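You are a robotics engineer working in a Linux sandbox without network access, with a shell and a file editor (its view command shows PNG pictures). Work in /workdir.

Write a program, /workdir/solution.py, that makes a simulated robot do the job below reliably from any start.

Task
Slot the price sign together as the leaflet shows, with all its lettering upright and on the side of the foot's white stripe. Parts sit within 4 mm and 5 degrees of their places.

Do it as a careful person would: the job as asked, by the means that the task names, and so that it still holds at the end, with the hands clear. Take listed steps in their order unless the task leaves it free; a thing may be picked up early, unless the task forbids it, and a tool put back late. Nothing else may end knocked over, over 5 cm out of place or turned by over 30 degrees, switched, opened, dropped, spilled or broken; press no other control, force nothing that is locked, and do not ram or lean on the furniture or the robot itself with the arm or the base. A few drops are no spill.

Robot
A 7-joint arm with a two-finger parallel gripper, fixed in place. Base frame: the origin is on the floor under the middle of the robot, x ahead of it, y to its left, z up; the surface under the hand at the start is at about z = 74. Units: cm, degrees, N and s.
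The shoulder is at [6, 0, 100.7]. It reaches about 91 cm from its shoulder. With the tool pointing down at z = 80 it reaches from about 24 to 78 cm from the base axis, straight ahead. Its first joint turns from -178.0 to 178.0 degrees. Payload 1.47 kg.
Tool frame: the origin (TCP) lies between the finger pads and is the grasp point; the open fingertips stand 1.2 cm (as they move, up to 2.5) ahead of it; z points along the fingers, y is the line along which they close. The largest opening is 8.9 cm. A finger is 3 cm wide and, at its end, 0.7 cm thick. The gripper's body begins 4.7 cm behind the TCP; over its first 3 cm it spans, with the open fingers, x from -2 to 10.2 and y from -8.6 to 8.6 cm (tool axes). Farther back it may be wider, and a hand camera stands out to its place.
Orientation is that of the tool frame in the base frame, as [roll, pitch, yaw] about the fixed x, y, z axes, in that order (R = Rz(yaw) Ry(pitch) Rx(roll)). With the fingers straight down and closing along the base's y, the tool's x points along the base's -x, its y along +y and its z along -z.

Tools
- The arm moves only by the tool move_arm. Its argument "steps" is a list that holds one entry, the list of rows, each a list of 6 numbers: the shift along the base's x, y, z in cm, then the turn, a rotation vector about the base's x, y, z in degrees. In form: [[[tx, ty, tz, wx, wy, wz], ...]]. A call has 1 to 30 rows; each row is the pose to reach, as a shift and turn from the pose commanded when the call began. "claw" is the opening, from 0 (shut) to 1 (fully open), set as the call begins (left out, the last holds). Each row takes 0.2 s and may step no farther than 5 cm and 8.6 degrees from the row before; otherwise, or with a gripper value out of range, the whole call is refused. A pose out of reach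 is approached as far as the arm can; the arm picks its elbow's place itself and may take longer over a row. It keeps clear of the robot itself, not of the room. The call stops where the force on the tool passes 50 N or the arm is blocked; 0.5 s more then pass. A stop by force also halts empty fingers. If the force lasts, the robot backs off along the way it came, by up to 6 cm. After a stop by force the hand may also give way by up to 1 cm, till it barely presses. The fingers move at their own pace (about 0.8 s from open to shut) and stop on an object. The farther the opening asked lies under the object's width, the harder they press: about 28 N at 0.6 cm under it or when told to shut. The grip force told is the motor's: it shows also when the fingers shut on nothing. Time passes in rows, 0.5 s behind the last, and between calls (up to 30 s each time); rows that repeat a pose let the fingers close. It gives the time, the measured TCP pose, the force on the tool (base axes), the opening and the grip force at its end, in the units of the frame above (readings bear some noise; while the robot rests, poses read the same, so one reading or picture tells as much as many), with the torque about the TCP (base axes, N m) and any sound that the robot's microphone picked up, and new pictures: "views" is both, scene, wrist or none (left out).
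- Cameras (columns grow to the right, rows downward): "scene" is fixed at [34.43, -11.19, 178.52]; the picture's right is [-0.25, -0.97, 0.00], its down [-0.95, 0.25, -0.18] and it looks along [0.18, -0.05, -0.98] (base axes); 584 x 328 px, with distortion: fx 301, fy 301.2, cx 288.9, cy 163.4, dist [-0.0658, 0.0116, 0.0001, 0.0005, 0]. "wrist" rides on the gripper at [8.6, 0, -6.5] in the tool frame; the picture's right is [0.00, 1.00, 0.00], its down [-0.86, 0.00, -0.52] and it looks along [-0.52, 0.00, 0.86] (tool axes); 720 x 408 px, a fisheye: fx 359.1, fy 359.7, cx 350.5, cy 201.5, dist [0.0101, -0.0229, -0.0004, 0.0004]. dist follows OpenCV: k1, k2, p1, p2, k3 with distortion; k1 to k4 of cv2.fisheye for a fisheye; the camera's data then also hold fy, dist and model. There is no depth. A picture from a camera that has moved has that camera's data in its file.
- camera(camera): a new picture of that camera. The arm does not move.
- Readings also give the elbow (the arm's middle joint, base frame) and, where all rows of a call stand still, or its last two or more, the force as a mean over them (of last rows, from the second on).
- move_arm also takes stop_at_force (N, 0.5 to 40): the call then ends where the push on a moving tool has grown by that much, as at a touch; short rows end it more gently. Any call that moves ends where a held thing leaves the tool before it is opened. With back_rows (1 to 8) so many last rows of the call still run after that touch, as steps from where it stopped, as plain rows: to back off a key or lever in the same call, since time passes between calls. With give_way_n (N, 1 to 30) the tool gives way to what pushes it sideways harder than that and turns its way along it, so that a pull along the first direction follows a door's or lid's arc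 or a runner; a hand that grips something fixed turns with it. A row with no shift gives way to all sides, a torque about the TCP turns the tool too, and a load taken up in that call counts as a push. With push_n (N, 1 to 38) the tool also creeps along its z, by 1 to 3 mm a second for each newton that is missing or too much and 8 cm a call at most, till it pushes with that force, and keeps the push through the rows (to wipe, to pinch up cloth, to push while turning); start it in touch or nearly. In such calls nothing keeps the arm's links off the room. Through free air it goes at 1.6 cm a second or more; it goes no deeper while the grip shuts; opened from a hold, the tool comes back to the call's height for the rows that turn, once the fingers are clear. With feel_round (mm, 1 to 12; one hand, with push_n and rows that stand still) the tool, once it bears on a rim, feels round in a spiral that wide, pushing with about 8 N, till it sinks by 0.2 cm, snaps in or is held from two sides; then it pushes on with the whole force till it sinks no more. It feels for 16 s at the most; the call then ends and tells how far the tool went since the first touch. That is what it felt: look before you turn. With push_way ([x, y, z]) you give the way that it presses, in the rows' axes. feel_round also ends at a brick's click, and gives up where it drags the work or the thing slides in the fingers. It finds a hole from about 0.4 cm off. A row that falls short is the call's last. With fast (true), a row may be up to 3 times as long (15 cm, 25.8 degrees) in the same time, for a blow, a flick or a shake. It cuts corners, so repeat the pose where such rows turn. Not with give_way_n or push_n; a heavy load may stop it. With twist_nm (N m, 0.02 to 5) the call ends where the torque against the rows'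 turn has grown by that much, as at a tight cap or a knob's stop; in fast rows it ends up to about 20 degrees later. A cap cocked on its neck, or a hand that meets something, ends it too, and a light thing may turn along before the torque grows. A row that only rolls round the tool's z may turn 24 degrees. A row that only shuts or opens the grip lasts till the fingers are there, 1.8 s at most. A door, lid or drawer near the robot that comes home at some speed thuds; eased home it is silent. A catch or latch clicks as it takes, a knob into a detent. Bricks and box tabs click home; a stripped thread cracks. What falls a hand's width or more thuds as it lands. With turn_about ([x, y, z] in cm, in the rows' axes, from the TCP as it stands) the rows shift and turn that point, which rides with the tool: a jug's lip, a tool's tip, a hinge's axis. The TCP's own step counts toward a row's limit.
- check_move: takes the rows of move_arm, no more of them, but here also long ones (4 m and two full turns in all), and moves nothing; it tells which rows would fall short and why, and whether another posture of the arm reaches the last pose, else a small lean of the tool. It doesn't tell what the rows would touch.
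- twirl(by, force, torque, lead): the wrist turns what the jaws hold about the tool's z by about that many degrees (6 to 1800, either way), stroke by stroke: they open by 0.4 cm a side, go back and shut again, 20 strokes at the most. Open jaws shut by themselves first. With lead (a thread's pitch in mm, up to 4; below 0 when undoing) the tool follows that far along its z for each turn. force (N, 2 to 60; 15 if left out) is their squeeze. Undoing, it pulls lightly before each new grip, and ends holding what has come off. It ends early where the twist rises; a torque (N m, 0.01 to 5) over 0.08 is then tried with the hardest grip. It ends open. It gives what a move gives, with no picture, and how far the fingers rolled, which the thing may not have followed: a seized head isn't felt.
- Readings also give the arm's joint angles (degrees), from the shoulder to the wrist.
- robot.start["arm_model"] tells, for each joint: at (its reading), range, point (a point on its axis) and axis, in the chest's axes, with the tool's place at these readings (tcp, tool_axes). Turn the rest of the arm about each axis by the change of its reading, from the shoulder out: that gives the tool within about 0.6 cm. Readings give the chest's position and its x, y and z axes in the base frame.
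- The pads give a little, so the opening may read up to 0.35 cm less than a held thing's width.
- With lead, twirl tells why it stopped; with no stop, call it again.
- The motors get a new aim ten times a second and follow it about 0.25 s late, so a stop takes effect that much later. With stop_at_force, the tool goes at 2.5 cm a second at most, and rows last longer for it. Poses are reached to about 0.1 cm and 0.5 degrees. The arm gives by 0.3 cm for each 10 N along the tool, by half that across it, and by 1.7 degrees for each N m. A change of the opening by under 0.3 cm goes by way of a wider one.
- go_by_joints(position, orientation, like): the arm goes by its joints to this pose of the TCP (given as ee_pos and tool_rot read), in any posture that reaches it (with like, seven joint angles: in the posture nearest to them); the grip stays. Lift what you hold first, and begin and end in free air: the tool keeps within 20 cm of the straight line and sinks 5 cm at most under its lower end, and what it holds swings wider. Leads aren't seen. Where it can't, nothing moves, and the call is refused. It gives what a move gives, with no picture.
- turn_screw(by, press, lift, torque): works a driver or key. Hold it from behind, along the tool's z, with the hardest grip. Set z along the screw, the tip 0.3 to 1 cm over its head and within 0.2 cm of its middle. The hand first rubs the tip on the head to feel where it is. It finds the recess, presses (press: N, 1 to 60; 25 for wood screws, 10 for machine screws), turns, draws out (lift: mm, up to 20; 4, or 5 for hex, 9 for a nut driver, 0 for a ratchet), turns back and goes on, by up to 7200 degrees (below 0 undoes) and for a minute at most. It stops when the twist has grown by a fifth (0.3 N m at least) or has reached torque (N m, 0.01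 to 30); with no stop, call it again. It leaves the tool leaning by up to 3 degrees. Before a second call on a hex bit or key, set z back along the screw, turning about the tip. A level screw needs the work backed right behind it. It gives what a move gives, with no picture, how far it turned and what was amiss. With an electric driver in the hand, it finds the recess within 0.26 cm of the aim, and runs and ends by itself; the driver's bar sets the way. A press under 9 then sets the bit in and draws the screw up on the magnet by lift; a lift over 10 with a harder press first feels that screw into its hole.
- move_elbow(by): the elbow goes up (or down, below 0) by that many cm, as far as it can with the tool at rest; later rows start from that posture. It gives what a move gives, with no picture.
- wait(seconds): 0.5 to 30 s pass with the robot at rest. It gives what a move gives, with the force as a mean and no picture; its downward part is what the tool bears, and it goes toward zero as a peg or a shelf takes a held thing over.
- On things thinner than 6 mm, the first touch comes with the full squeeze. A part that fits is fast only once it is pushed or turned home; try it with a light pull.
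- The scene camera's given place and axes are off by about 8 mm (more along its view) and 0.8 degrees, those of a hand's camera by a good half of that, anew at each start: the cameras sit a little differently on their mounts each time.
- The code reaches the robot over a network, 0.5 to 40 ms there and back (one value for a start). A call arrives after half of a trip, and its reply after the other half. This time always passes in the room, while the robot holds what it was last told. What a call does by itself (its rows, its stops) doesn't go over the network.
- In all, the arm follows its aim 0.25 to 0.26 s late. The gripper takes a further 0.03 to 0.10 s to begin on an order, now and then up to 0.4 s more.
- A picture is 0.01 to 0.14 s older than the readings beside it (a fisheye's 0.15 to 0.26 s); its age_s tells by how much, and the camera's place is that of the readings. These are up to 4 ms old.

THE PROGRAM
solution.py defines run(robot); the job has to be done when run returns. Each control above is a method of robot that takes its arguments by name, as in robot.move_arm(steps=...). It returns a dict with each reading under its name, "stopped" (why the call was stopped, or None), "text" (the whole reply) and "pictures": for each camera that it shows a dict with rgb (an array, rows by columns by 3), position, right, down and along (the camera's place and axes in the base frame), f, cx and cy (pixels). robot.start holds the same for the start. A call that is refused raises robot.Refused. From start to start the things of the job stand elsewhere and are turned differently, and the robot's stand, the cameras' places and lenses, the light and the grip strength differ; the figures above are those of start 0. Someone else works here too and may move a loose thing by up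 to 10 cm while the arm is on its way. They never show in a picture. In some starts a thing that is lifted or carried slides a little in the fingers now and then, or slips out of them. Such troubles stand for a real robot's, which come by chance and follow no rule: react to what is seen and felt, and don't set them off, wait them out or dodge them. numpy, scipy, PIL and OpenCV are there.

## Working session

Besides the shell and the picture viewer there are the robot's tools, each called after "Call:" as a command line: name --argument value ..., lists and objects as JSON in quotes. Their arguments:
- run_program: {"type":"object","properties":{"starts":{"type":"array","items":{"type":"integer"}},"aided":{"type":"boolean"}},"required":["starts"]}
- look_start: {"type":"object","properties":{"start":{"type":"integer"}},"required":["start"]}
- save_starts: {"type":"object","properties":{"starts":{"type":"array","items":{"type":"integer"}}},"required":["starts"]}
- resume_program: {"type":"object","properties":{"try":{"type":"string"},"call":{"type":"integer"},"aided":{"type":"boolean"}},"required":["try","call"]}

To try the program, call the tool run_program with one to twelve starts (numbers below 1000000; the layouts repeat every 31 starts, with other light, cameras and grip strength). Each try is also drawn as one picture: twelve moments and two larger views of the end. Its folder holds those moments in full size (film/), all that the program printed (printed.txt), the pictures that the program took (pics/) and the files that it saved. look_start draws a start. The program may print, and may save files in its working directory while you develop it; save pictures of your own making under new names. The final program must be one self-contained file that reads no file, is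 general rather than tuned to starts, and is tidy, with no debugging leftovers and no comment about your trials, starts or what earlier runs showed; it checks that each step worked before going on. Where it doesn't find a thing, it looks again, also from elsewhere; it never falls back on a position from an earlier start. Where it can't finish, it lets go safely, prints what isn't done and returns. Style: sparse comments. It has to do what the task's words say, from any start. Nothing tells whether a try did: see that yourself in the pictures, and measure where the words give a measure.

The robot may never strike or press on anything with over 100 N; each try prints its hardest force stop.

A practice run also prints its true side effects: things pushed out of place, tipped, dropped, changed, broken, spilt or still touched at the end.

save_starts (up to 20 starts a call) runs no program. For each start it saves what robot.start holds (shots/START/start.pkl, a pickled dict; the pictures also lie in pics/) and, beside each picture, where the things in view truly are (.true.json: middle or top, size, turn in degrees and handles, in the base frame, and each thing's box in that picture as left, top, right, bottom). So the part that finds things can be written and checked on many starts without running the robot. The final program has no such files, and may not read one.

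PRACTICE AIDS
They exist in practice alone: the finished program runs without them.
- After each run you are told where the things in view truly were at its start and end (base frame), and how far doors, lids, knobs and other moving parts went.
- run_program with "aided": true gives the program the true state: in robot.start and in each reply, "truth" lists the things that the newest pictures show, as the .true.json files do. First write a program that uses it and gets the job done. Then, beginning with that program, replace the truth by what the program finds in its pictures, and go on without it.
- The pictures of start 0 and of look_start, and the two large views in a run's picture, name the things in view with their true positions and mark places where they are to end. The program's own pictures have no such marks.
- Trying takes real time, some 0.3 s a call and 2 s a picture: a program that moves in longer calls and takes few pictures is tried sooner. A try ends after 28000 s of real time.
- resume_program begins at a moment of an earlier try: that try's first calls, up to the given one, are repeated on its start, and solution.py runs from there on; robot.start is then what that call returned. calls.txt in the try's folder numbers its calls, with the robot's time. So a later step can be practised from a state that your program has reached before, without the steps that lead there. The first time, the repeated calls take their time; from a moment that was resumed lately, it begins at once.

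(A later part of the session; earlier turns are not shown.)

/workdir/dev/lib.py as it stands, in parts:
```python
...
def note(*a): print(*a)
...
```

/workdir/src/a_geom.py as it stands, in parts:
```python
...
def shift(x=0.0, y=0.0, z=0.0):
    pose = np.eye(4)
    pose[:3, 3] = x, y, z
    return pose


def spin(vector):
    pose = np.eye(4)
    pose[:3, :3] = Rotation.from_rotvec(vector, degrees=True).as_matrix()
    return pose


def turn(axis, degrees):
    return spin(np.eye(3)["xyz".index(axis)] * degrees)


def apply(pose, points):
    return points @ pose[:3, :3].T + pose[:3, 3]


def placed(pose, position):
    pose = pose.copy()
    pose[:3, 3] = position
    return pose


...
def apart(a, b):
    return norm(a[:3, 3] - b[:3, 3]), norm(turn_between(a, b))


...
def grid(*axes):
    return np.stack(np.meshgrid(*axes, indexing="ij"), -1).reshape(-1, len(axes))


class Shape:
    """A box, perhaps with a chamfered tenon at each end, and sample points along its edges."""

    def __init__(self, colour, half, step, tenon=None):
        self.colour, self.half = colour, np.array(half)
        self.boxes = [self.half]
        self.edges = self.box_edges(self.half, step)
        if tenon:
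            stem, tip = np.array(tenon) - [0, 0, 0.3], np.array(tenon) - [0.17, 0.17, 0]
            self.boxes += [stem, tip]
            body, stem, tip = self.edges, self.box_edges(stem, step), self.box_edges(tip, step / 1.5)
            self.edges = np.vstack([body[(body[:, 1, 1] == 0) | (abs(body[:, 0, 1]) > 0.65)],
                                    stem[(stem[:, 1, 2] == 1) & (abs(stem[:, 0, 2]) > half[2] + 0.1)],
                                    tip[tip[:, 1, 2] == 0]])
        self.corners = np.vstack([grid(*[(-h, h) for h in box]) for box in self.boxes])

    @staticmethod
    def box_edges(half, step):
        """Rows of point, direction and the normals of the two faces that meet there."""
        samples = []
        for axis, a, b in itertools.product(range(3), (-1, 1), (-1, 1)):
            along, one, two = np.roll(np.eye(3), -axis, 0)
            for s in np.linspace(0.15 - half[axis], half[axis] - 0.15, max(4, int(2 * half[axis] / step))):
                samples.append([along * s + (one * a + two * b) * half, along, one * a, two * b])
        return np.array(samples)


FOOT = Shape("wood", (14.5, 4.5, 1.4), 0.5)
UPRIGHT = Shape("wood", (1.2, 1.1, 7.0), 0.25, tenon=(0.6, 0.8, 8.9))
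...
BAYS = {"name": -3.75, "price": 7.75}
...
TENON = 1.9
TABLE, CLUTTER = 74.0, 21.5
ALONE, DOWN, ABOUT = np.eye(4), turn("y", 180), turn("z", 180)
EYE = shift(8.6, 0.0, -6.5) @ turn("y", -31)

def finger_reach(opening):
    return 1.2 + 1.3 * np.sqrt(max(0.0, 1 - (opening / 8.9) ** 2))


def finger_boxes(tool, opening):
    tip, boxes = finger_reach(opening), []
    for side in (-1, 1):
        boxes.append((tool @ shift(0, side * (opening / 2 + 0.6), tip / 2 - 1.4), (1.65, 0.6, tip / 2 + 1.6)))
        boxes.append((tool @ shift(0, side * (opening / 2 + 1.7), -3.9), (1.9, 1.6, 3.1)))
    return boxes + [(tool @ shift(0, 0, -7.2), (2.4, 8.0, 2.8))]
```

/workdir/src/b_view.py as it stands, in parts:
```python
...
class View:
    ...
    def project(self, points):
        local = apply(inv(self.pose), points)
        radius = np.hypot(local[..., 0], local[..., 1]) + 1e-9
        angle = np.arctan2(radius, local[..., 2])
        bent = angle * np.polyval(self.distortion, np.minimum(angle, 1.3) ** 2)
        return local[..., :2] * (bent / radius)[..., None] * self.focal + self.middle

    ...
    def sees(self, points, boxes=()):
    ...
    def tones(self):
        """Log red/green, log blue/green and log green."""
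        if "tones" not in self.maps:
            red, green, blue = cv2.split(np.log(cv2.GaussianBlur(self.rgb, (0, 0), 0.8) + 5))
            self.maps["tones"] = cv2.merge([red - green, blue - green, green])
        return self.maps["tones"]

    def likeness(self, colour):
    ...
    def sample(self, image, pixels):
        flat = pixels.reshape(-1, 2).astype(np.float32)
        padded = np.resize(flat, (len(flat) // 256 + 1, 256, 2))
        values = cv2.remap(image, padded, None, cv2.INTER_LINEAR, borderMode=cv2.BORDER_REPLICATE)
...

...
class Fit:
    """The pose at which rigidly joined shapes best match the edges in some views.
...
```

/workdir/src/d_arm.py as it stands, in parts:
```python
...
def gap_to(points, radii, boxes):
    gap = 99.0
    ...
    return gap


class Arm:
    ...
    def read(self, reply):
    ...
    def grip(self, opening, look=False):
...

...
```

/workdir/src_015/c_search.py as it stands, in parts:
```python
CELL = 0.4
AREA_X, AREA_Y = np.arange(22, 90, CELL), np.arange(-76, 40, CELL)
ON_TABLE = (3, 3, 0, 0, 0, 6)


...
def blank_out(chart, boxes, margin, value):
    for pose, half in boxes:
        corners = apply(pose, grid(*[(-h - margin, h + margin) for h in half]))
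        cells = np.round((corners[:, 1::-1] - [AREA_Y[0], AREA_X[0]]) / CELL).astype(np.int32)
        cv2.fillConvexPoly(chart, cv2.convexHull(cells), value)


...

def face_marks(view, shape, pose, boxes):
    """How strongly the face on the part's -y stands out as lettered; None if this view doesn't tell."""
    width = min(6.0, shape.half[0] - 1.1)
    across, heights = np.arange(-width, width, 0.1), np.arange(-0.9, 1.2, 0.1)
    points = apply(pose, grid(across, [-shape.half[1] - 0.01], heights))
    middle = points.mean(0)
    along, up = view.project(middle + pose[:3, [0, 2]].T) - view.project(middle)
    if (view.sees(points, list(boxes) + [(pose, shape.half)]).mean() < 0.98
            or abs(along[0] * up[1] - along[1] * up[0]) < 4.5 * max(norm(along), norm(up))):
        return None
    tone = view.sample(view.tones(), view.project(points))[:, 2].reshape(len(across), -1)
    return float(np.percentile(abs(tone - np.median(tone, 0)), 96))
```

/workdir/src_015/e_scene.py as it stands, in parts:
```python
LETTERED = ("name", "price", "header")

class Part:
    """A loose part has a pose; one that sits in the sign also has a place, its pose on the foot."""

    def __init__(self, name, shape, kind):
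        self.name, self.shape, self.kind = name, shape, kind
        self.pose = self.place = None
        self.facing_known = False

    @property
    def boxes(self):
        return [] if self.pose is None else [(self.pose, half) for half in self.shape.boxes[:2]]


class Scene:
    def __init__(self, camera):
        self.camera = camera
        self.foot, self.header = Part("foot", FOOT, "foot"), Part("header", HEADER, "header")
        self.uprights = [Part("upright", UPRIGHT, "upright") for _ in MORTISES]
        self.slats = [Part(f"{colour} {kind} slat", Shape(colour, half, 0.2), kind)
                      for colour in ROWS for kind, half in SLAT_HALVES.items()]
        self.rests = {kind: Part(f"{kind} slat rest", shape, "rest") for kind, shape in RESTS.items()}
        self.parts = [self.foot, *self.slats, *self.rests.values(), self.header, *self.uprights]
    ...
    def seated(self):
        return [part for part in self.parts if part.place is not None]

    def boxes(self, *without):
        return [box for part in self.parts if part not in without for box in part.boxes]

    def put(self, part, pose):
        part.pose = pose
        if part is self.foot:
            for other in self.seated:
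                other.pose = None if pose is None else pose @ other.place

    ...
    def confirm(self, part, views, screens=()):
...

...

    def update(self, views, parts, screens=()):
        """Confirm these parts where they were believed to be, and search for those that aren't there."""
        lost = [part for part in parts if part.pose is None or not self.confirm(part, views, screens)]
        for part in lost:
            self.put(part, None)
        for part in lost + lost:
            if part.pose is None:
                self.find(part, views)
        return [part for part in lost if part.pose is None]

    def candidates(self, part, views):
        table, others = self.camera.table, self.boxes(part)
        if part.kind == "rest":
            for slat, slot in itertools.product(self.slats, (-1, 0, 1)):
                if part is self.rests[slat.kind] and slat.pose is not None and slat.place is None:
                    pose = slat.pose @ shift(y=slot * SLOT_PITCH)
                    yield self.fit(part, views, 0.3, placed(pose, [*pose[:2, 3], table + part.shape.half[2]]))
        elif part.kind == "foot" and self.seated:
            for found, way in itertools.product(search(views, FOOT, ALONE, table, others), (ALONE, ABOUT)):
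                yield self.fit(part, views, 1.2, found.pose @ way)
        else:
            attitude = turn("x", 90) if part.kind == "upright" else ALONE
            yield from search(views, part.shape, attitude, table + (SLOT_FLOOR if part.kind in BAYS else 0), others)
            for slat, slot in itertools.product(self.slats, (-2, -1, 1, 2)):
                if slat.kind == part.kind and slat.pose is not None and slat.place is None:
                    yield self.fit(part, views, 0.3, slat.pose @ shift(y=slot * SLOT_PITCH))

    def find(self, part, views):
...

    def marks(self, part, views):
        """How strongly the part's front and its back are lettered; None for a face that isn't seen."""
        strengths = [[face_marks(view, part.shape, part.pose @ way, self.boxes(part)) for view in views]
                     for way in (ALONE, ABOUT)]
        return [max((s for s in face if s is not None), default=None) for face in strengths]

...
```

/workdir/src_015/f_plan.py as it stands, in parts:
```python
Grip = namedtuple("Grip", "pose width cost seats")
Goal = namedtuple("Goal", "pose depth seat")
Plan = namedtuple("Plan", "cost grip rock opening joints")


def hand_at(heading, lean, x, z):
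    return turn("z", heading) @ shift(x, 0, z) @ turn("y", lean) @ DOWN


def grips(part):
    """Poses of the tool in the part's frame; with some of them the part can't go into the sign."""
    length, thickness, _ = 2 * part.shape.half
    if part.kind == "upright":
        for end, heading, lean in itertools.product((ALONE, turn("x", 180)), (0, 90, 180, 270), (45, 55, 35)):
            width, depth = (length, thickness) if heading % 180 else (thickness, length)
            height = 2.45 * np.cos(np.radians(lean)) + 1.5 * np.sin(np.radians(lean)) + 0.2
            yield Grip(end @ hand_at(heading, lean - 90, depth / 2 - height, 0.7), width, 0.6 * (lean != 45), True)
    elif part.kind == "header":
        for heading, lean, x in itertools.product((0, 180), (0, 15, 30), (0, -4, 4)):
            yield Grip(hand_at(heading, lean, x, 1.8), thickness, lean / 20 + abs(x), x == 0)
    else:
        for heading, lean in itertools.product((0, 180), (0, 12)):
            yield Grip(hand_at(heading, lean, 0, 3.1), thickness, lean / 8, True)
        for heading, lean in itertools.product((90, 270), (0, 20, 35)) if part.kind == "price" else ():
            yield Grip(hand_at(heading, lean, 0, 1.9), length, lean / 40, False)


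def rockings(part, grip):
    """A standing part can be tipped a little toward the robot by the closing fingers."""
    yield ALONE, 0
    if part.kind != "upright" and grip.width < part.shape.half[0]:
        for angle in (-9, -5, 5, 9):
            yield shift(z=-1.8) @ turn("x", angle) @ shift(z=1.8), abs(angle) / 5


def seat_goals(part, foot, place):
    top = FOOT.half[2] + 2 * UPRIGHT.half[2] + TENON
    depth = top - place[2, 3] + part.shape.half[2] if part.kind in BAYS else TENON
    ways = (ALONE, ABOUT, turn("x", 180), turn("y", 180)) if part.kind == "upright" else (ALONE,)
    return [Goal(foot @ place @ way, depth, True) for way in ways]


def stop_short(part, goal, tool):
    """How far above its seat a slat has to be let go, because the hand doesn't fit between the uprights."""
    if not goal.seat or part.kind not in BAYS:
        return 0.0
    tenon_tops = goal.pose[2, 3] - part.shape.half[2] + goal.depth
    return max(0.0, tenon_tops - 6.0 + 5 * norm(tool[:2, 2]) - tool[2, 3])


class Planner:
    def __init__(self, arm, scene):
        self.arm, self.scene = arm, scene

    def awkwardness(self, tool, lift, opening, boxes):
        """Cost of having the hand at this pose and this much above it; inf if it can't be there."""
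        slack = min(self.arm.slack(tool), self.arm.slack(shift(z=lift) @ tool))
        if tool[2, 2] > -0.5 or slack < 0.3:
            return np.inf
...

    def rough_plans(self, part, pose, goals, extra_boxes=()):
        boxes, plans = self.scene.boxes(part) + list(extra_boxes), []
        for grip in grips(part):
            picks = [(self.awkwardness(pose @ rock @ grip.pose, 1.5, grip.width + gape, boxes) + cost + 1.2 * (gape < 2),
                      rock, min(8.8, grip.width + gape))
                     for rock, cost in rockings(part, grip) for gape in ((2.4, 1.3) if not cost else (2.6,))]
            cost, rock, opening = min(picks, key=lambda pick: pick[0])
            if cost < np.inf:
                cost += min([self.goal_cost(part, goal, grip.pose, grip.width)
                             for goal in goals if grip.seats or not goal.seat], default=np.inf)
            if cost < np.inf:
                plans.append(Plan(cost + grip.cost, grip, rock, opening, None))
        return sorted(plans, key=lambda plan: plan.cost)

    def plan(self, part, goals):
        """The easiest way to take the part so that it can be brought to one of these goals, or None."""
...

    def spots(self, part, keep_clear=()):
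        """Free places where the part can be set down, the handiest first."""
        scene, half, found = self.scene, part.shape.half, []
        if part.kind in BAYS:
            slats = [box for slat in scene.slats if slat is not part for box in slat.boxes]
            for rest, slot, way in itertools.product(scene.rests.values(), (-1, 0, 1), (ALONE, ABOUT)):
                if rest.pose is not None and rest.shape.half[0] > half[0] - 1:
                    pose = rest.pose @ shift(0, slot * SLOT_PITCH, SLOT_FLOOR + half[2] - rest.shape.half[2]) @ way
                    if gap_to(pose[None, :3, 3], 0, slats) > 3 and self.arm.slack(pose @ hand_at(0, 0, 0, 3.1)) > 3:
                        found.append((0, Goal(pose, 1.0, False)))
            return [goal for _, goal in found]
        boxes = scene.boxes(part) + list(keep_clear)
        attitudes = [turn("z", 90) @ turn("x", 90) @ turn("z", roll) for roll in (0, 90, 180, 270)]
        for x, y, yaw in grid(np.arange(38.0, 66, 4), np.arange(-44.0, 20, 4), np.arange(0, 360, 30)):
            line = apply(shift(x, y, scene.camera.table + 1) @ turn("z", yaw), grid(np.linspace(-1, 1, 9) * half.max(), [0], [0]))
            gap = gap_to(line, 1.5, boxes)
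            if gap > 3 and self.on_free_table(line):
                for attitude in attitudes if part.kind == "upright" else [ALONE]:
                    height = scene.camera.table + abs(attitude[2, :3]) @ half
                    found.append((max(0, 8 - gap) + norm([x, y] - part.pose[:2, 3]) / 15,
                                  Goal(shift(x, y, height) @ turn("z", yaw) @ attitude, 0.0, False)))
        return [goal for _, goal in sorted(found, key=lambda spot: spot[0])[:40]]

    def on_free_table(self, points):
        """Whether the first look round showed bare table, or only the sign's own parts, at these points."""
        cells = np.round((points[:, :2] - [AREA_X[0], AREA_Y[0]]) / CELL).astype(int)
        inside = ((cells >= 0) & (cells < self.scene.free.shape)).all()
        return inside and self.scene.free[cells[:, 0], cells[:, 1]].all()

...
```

View /workdir/v/b.png

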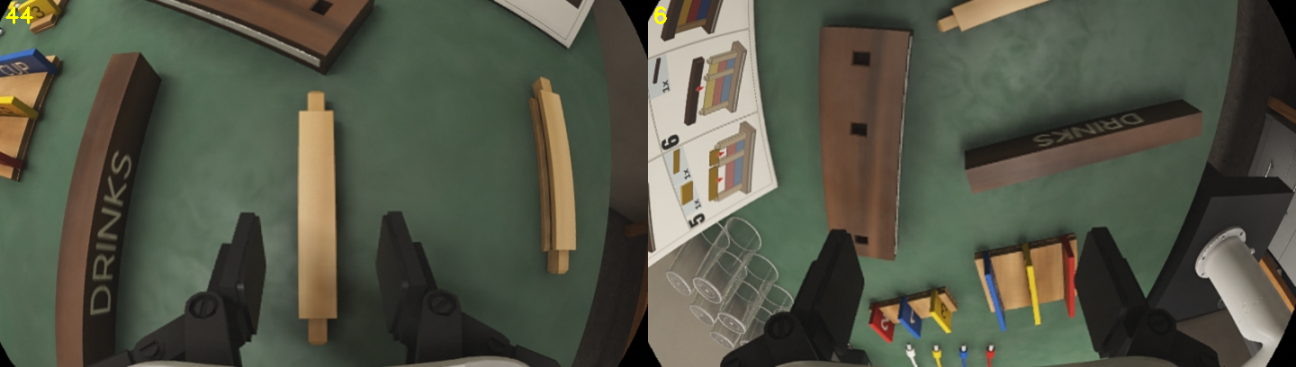

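View /workdir/v/a.png

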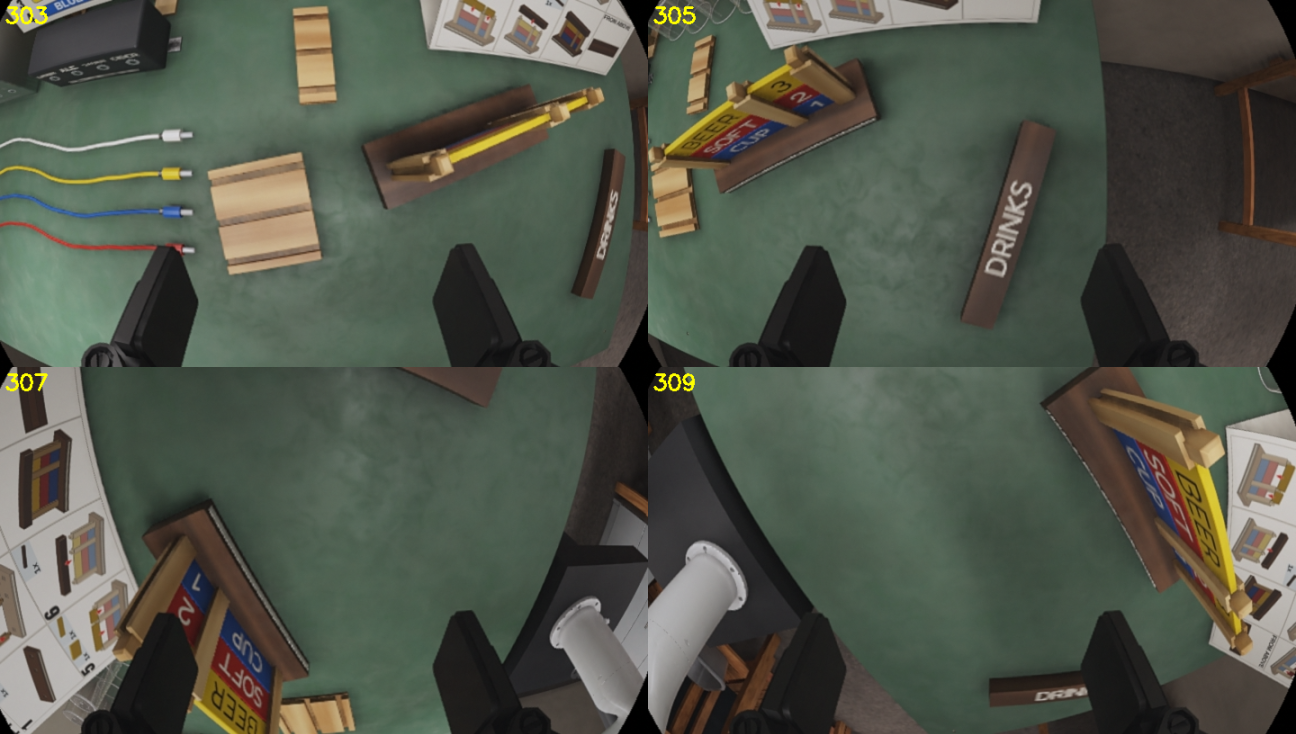

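```bash
cd /workdir && python3 - <<'EOF'
def sub(path, old, new, count=1):
    s=open(path).read()
    assert old in s, (path, old)
    open(path,'w').write(s.replace(old,new,count))
def cut(path, start, end, new):
    s=open(path).read()
    i=s.index(start); j=len(s) if end is None else s.index(end,i)
    open(path,'w').write(s[:i]+new+s[j:])

sub('src/a_geom.py','''        self.corners = np.vstack([grid(*[(-h, h) for h in box]) for box in self.boxes])
''','''        self.corners = np.vstack([box_corners(box) for box in self.boxes])
        self.lengthwise = ALONE if half[2] > half[0] else turn("y", 90)
''')
sub('src/a_geom.py','''class Shape:''','''def box_corners(half):
    return grid(*[(-h, h) for h in half])


ALONE, DOWN, ABOUT = np.eye(4), turn("y", 180), turn("z", 180)
LOOKALIKES = (ALONE, ABOUT, DOWN, ABOUT @ DOWN)


class Shape:''')
sub('src/a_geom.py','''ALONE, DOWN, ABOUT = np.eye(4), turn("y", 180), turn("z", 180)
EYE''','''EYE''')

sub('src/c_search.py','''ON_TABLE = (3, 3, 0, 0, 0, 6)
''','''ON_TABLE, ANY_WAY = (3, 3, 0, 0, 0, 6), (2, 2, 2, 8, 8, 8)
Face = namedtuple("Face", "contrast sharpness patch")
''')
sub('src/c_search.py','''apply(pose, grid(*[(-h - margin, h + margin) for h in half]))''','''apply(pose, box_corners(np.array(half) + margin))''')
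cut('src/c_search.py','def face_marks',None,'''class Traces:
    """What some views show of a colour that the known parts don't account for."""

    def __init__(self, views, colour, parts):
        self.views, self.images, self.table = views, [], views[0].camera.table
        for view in views:
            image = view.likeness(colour) - 0.5
            known = [(apply(part.pose, part.shape.edges[:, 0]), part.shape.colour == colour) for part in parts]
            known += [(apply(pose, box_corners(half)), False) for pose, half in finger_boxes(view.tool, view.opening)[:4]]
            for points, alike in known:
                mask = np.zeros(image.shape, np.uint8)
                cv2.fillConvexPoly(mask, cv2.convexHull(view.project(points).astype(np.int32)), 1)
                mask = cv2.dilate(mask, np.ones((5, 5), np.uint8)) > 0
                image[mask] = 0 if alike else np.maximum(image[mask], 0)
            image[[0, -1]] = image[:, [0, -1]] = 0
            self.images.append(image)

    def at(self, points):
        votes = np.array([view.sample(image, view.project(points)) for view, image in zip(self.views, self.images)])
        return np.where(points[..., 2] < self.table, -1, votes.mean(0) + np.minimum(votes.min(0), 0))

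    def places(self, region):
        """The points over this region of the table where most of the colour shows."""
        heights = self.table + np.array([0.5, 1.5, 3, 5, 9, 14, 19])
        support = self.at(grid(AREA_X, AREA_Y, heights)).reshape(*region.shape, -1)
        chart = cv2.GaussianBlur(np.float32(region * (support.max(2) > 0.17)), (0, 0), 2 / CELL)
        for _ in range(3):
            i, j = np.unravel_index(chart.argmax(), chart.shape)
            if chart[i, j] < 0.08:
                return
            yield np.array([AREA_X[i], AREA_Y[j], heights[support[i, j].argmax()]])
            cv2.circle(chart, (int(j), int(i)), int(10 / CELL), 0.0, -1)

    def guess(self, shape, point, random):
        """A pose near the point that puts the shape's rim on the colour in all views."""
        rim = shape.edges[random.choice(len(shape.edges), 70), 0]
        rim -= 0.15 * np.sign(rim)
        places = point + random.uniform(-1, 1, (40000, 3)) * [9, 9, 5]
        places = places[np.argsort(-self.at(places))[:1500]]
        turns = Rotation.from_quat(random.normal(size=(len(places), 4)))
        for spread in np.geomspace(1, 0.04, 14):
            scores = self.at(places[:, None] + rim @ turns.as_matrix().transpose(0, 2, 1)).mean(1)
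            best = np.tile(np.argsort(-scores)[:50], 20)
            noise = random.normal(size=(len(best), 6)) * spread * (np.arange(len(best)) >= 50)[:, None]
            places = places[best] + 2 * noise[:, :3]
            turns = Rotation.from_rotvec(noise[:, 3:] * 2.5 / shape.half.max()) * turns[best]
        return shift(*places[0]) @ spin(turns[0].as_rotvec(degrees=True))


def see_face(view, shape, pose, boxes):
    """The middle of the face on the part's -y as this view shows it; None if it doesn't show it well."""
    width = min(7.0, shape.half[0] - 1.1)
    across, heights = np.linspace(-width, width, int(20 * width) + 1), np.linspace(-1.1, 1.1, 23)
    points = apply(pose, grid(across, [-shape.half[1] - 0.01], heights))
    middle = points.mean(0)
    along, up = view.project(middle + pose[:3, [0, 2]].T) - view.project(middle)
    sharpness = abs(along[0] * up[1] - along[1] * up[0]) / max(norm(along), norm(up))
    if sharpness < 4.5 or view.sees(points, list(boxes) + [(pose, shape.half)]).mean() < 0.98:
        return None
    tone = view.sample(view.tones(), view.project(points))[:, 2].reshape(len(across), -1)
    patch = tone - np.median(tone, 0)
    return Face(np.percentile(abs(patch[:, 2:]), 96), sharpness, patch)


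def resemblance(patch, other):
    return cv2.matchTemplate(np.ascontiguousarray(patch), other[5:-5, 3:-3], cv2.TM_CCOEFF_NORMED).max()
''')

# ---- scene
cut('src/e_scene.py','class Part:','class Scene','''class Part:
    """A loose part has a pose; one that sits in the sign also has a place, its pose on the foot."""

    def __init__(self, name, shape, kind, pose=None):
        self.name, self.shape, self.kind = name, shape, kind
        self.pose, self.last_pose, self.place = pose, None, None
        self.lettering, self.facing_known = None, False

    @property
    def boxes(self):
        return [] if self.pose is None else [(self.pose, half) for half in self.shape.boxes[:2]]


''')
sub('src/e_scene.py','''    def put(self, part, pose):
        part.pose = pose
''','''    def put(self, part, pose):
        part.pose, part.last_pose = pose, part.last_pose if pose is None else pose
''')
sub('src/e_scene.py','''    def boxes(self, *without):''','''    @property
    def known(self):
        return [part for part in self.parts if part.pose is not None]

    def boxes(self, *without):''')
sub('src/e_scene.py','''for part in self.parts
                         if part.pose is not None and part.kind != "rest"]''','''for part in self.known
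                         if part.kind != "rest"]''')
cut('src/e_scene.py','    def update(','    def candidates','''    def update(self, views, parts, screens=()):
        """Confirm these parts, and search for those that may be taken to rest in the usual way. Returns the lost."""
        lost = [part for part in parts if part.pose is None or not self.confirm(part, views, screens)]
        for part in lost:
            self.put(part, None)
        for part in lost + lost:
            if part.pose is None and (part.last_pose is None or part.kind in ("foot", "rest")):
                self.find(part, views)
        return [part for part in lost if part.pose is None]

''')
cut('src/e_scene.py','    def marks(',None,'''    def find_any_way(self, part, views, point):
        """Search near the point for a part that may lie or lean in any way."""
        shape, boxes, random = part.shape, self.boxes(part), np.random.default_rng(0)
        traces, fits = Traces(views, shape.colour, self.known), []
        for _ in range(3):
            guess = traces.guess(shape, point, random) @ shape.lengthwise
            for roll in (0, 45, 90, 135) if shape.colour == "wood" else (0,):
                pose = guess @ turn("z", roll) @ inv(shape.lengthwise)
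                for reach in (1.0, 0.5):
                    fit = Fit([(shape, ALONE)], pose, views, ANY_WAY, reach, boxes)
                    pose = fit.pose
                fits += [fit] * bool(fit.good)
            if any(fit.match > 0.8 for fit in fits):
                break
        if fits:
            fit = max(fits, key=lambda fit: fit.match)
            axis = fit.pose[:3, abs(fit.pose[2, :3]).argmax()]
            flat = spin(np.degrees(np.cross(axis, [0, 0, np.sign(axis[2])]))) @ fit.pose
            flat = placed(flat, [*fit.pose[:2, 3], self.camera.table + (abs(flat[2, :3]) * shape.boxes).sum(1).max()])
            lying = self.fit(part, views, 0.4, flat)
            note('any way', part.name, fit.pose[:3, 3], fit.pose[2, :3], f'{fit.match:.2f} lying {lying.match:.2f}', len(fits))
            near = apart(flat, fit.pose)[0] < 0.35 and apart(flat, fit.pose)[1] < 8
            self.put(part, lying.pose if near and lying.match > fit.match - 0.07 else fit.pose)
            part.facing_known = part.kind not in LETTERED

    def read_facings(self, views):
        """Tell front from back by the lettering, and up from down by how that looked when it was first read."""
        for part in self.known:
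            if part.facing_known:
                continue
            faces = [[see_face(view, part.shape, part.pose @ way, self.boxes(part)) for view in views] for way in (ALONE, ABOUT)]
            front, back = [max((face.contrast for face in side if face), default=0) for side in faces]
            if max(front, back) < 0.33 or abs(front - back) < 0.15:
                continue
            pose = part.pose @ (ALONE if front > back else ABOUT)
            patch = max(filter(None, faces[int(front < back)]), key=lambda face: face.sharpness).patch
            if part.lettering is None:
                part.lettering = patch
            else:
                note('read', part.name, resemblance(patch, part.lettering), resemblance(patch[::-1, ::-1], part.lettering))
                if resemblance(patch[::-1, ::-1], part.lettering) > resemblance(patch, part.lettering) + 0.06 * pose[2, 2]:
                    pose = pose @ DOWN
            self.put(part, pose)
            part.facing_known = True

    def misfit(self, part, views):
        """How many tolerances the part is from its place in the sign; inf if it isn't seen near there."""
        base = shift(z=-part.shape.half[2])
        freedom = (0.2, 0.03, 2, 0.5, 3, 0.3) if part.kind in BAYS else (0.03, 0.03, 2, 3, 3, 1)
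        for reach in (0.3, 1.0):
            fit = Fit([(part.shape, inv(base))], part.pose @ base, views, freedom, reach, self.boxes(part), self.foot.pose)
            note('inspect', part.name, fit.change, f'{fit.seen:.0f} {fit.match:.2f} {fit.tint:.2f}')
            if fit.good:
                distance, angle = apart(fit.pose @ inv(base), part.pose)
                return max(distance / 0.4, angle / 5)
        return np.inf
''')

# ---- planner
cut('src/f_plan.py','Goal = namedtuple','def hand_at','''Plan = namedtuple("Plan", "cost grip rock opening joints")


class Goal(namedtuple("Goal", "place foot depth", defaults=(None, 0.0))):
    """A place on the foot, with the depth of its socket, or else a pose on the table."""

    @property
    def pose(self):
        return self.foot.pose @ self.place if self.foot else self.place


''')
cut('src/f_plan.py','def grips(','class Planner','''def grips(part):
    """Poses of the tool in the part's frame; with some of them the part can't go into the sign."""
    size = 2 * part.shape.half
    if part.kind == "header":
        for heading, lean, x in itertools.product((0, 180), (0, 15, 30), (0, -4, 4)):
            yield Grip(hand_at(heading, lean, x, 1.8), size[1], lean / 20 + abs(x), x == 0)
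    if part.kind in BAYS:
        for heading, lean in itertools.product((0, 180), (0, 12)):
            yield Grip(hand_at(heading, lean, 0, 3.1), size[1], lean / 8, True)
    if part.kind == "price":
        for heading, lean in itertools.product((90, 270), (0, 20, 35)):
            yield Grip(hand_at(heading, lean, 0, 1.9), size[0], lean / 40, False)
    # A slanted hand can turn a part from lying to standing on its end, and back.
    for end, roll, lean in itertools.product((ALONE, DOWN), (0, 90, 180, 270), (45, 55, 35)):
        frame = part.shape.lengthwise @ end @ turn("z", roll)
        depth, width, _ = size @ abs(frame[:3, :3])
        corner = finger_reach(width) * np.cos(np.radians(lean)) + 1.5 * np.sin(np.radians(lean))
        for shallow in (0, 0.9) if depth > 2 else (0,):
            seats = part.kind == "upright" and not shallow
            pose = frame @ hand_at(0, lean - 90, min(depth - 0.2, 2.6) - shallow - depth / 2 - corner, 0.7)
            yield Grip(pose, width, 0.6 * (lean != 45) + 2 * (not seats) + 2 * shallow, seats)


def rockings(part, pose, grip):
    """A standing part can be tipped a little toward the robot by the closing fingers."""
    yield ALONE, 0
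    if part.kind != "upright" and grip.seats and pose[2, 2] > 0.99:
        for angle in (-9, -5, 5, 9):
            yield shift(z=-1.8) @ turn("x", angle) @ shift(z=1.8), abs(angle) / 5


def seat_goals(part, foot, place):
    top = FOOT.half[2] + 2 * UPRIGHT.half[2] + TENON
    depth = top - place[2, 3] + part.shape.half[2] if part.kind in BAYS else TENON
    return [Goal(place @ way, foot, depth) for way in (LOOKALIKES if part.kind == "upright" else [ALONE])]


def stop_short(part, goal, tool):
    """How far above its seat a slat has to be let go, because the hand doesn't fit between the uprights."""
    if not goal.foot or part.kind not in BAYS:
        return 0.0
    tenon_tops = goal.pose[2, 3] - part.shape.half[2] + goal.depth
    return max(0.0, tenon_tops - 6.0 + 5 * norm(tool[:2, 2]) - tool[2, 3])


''')
s=open('src/f_plan.py').read()
s=s.replace('goal.seat ','goal.foot ').replace('goal.seat]','goal.foot]').replace('rockings(part, grip)','rockings(part, pose, grip)')
s=s.replace('''    def rough_plans(self, part, pose, goals, extra_boxes=()):
        boxes, plans = self.scene.boxes(part) + list(extra_boxes), []''','''    def rough_plans(self, part, pose, goals):
        boxes, plans = self.scene.boxes(part), []''')
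open('src/f_plan.py','w').write(s)
cut('src/f_plan.py','    def spots(','    def on_free_table','''    def spots(self, part, near, on_end=False, keep_clear=()):
        """Free places on the table where the part can be set down, the handiest first."""
        table, boxes, found = self.scene.camera.table, self.scene.boxes(part) + list(keep_clear), []
        if part.kind == "upright":
            attitudes = [turn("y", 90) @ turn("z", roll) for roll in (0, 90, 180, 270)]
        else:
            attitudes = [turn("y", 90), turn("y", -90)] if on_end else [ALONE]
        length = abs(attitudes[0][0, :3]) @ part.shape.boxes[-1]
        for x, y, yaw in grid(np.arange(38.0, 66, 4), np.arange(-44.0, 20, 4), np.arange(0, 360, 30)):
            line = apply(shift(x, y, table + 1) @ turn("z", yaw), grid(np.linspace(-length, length, 9), [0], [0]))
            gap = gap_to(line, 1.5, boxes) if self.on_free_table(line) else 0
            if gap > 3:
                found.append((max(0, 8 - gap) + norm([x, y] - near[:2, 3]) / 15 + abs(np.hypot(x, y) - 52) / 10, x, y, yaw))
        for (_, x, y, yaw), attitude in itertools.product(sorted(found)[:240], attitudes):
            yield Goal(shift(x, y, table + abs(attitude[2, :3]) @ part.shape.half) @ turn("z", yaw) @ attitude)

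    def staging(self, part, goals, on_end=False):
        """Spots from which the part could be brought to one of these goals."""
        handy = (spot for spot in self.spots(part, part.pose, on_end)
                 if any(plan.cost < 5 for plan in self.rough_plans(part, spot.pose, goals)))
        return list(itertools.islice(handy, 24))

''')
EOF
grep -n "goal.seat" src/*.py
```

```text
src/g_job.py:165:        for way in sorted(ways, key=lambda way: way @ tool[:2, 3]) if goal.seat else ():
src/g_job.py:186:            if not goal.seat:
src/g_job.py:228:                arm.slide((0, 0, (short or -0.6) - height), guard=5 if goal.seat else 2.5, pace=0.3, rest=2 * bool(short))
```

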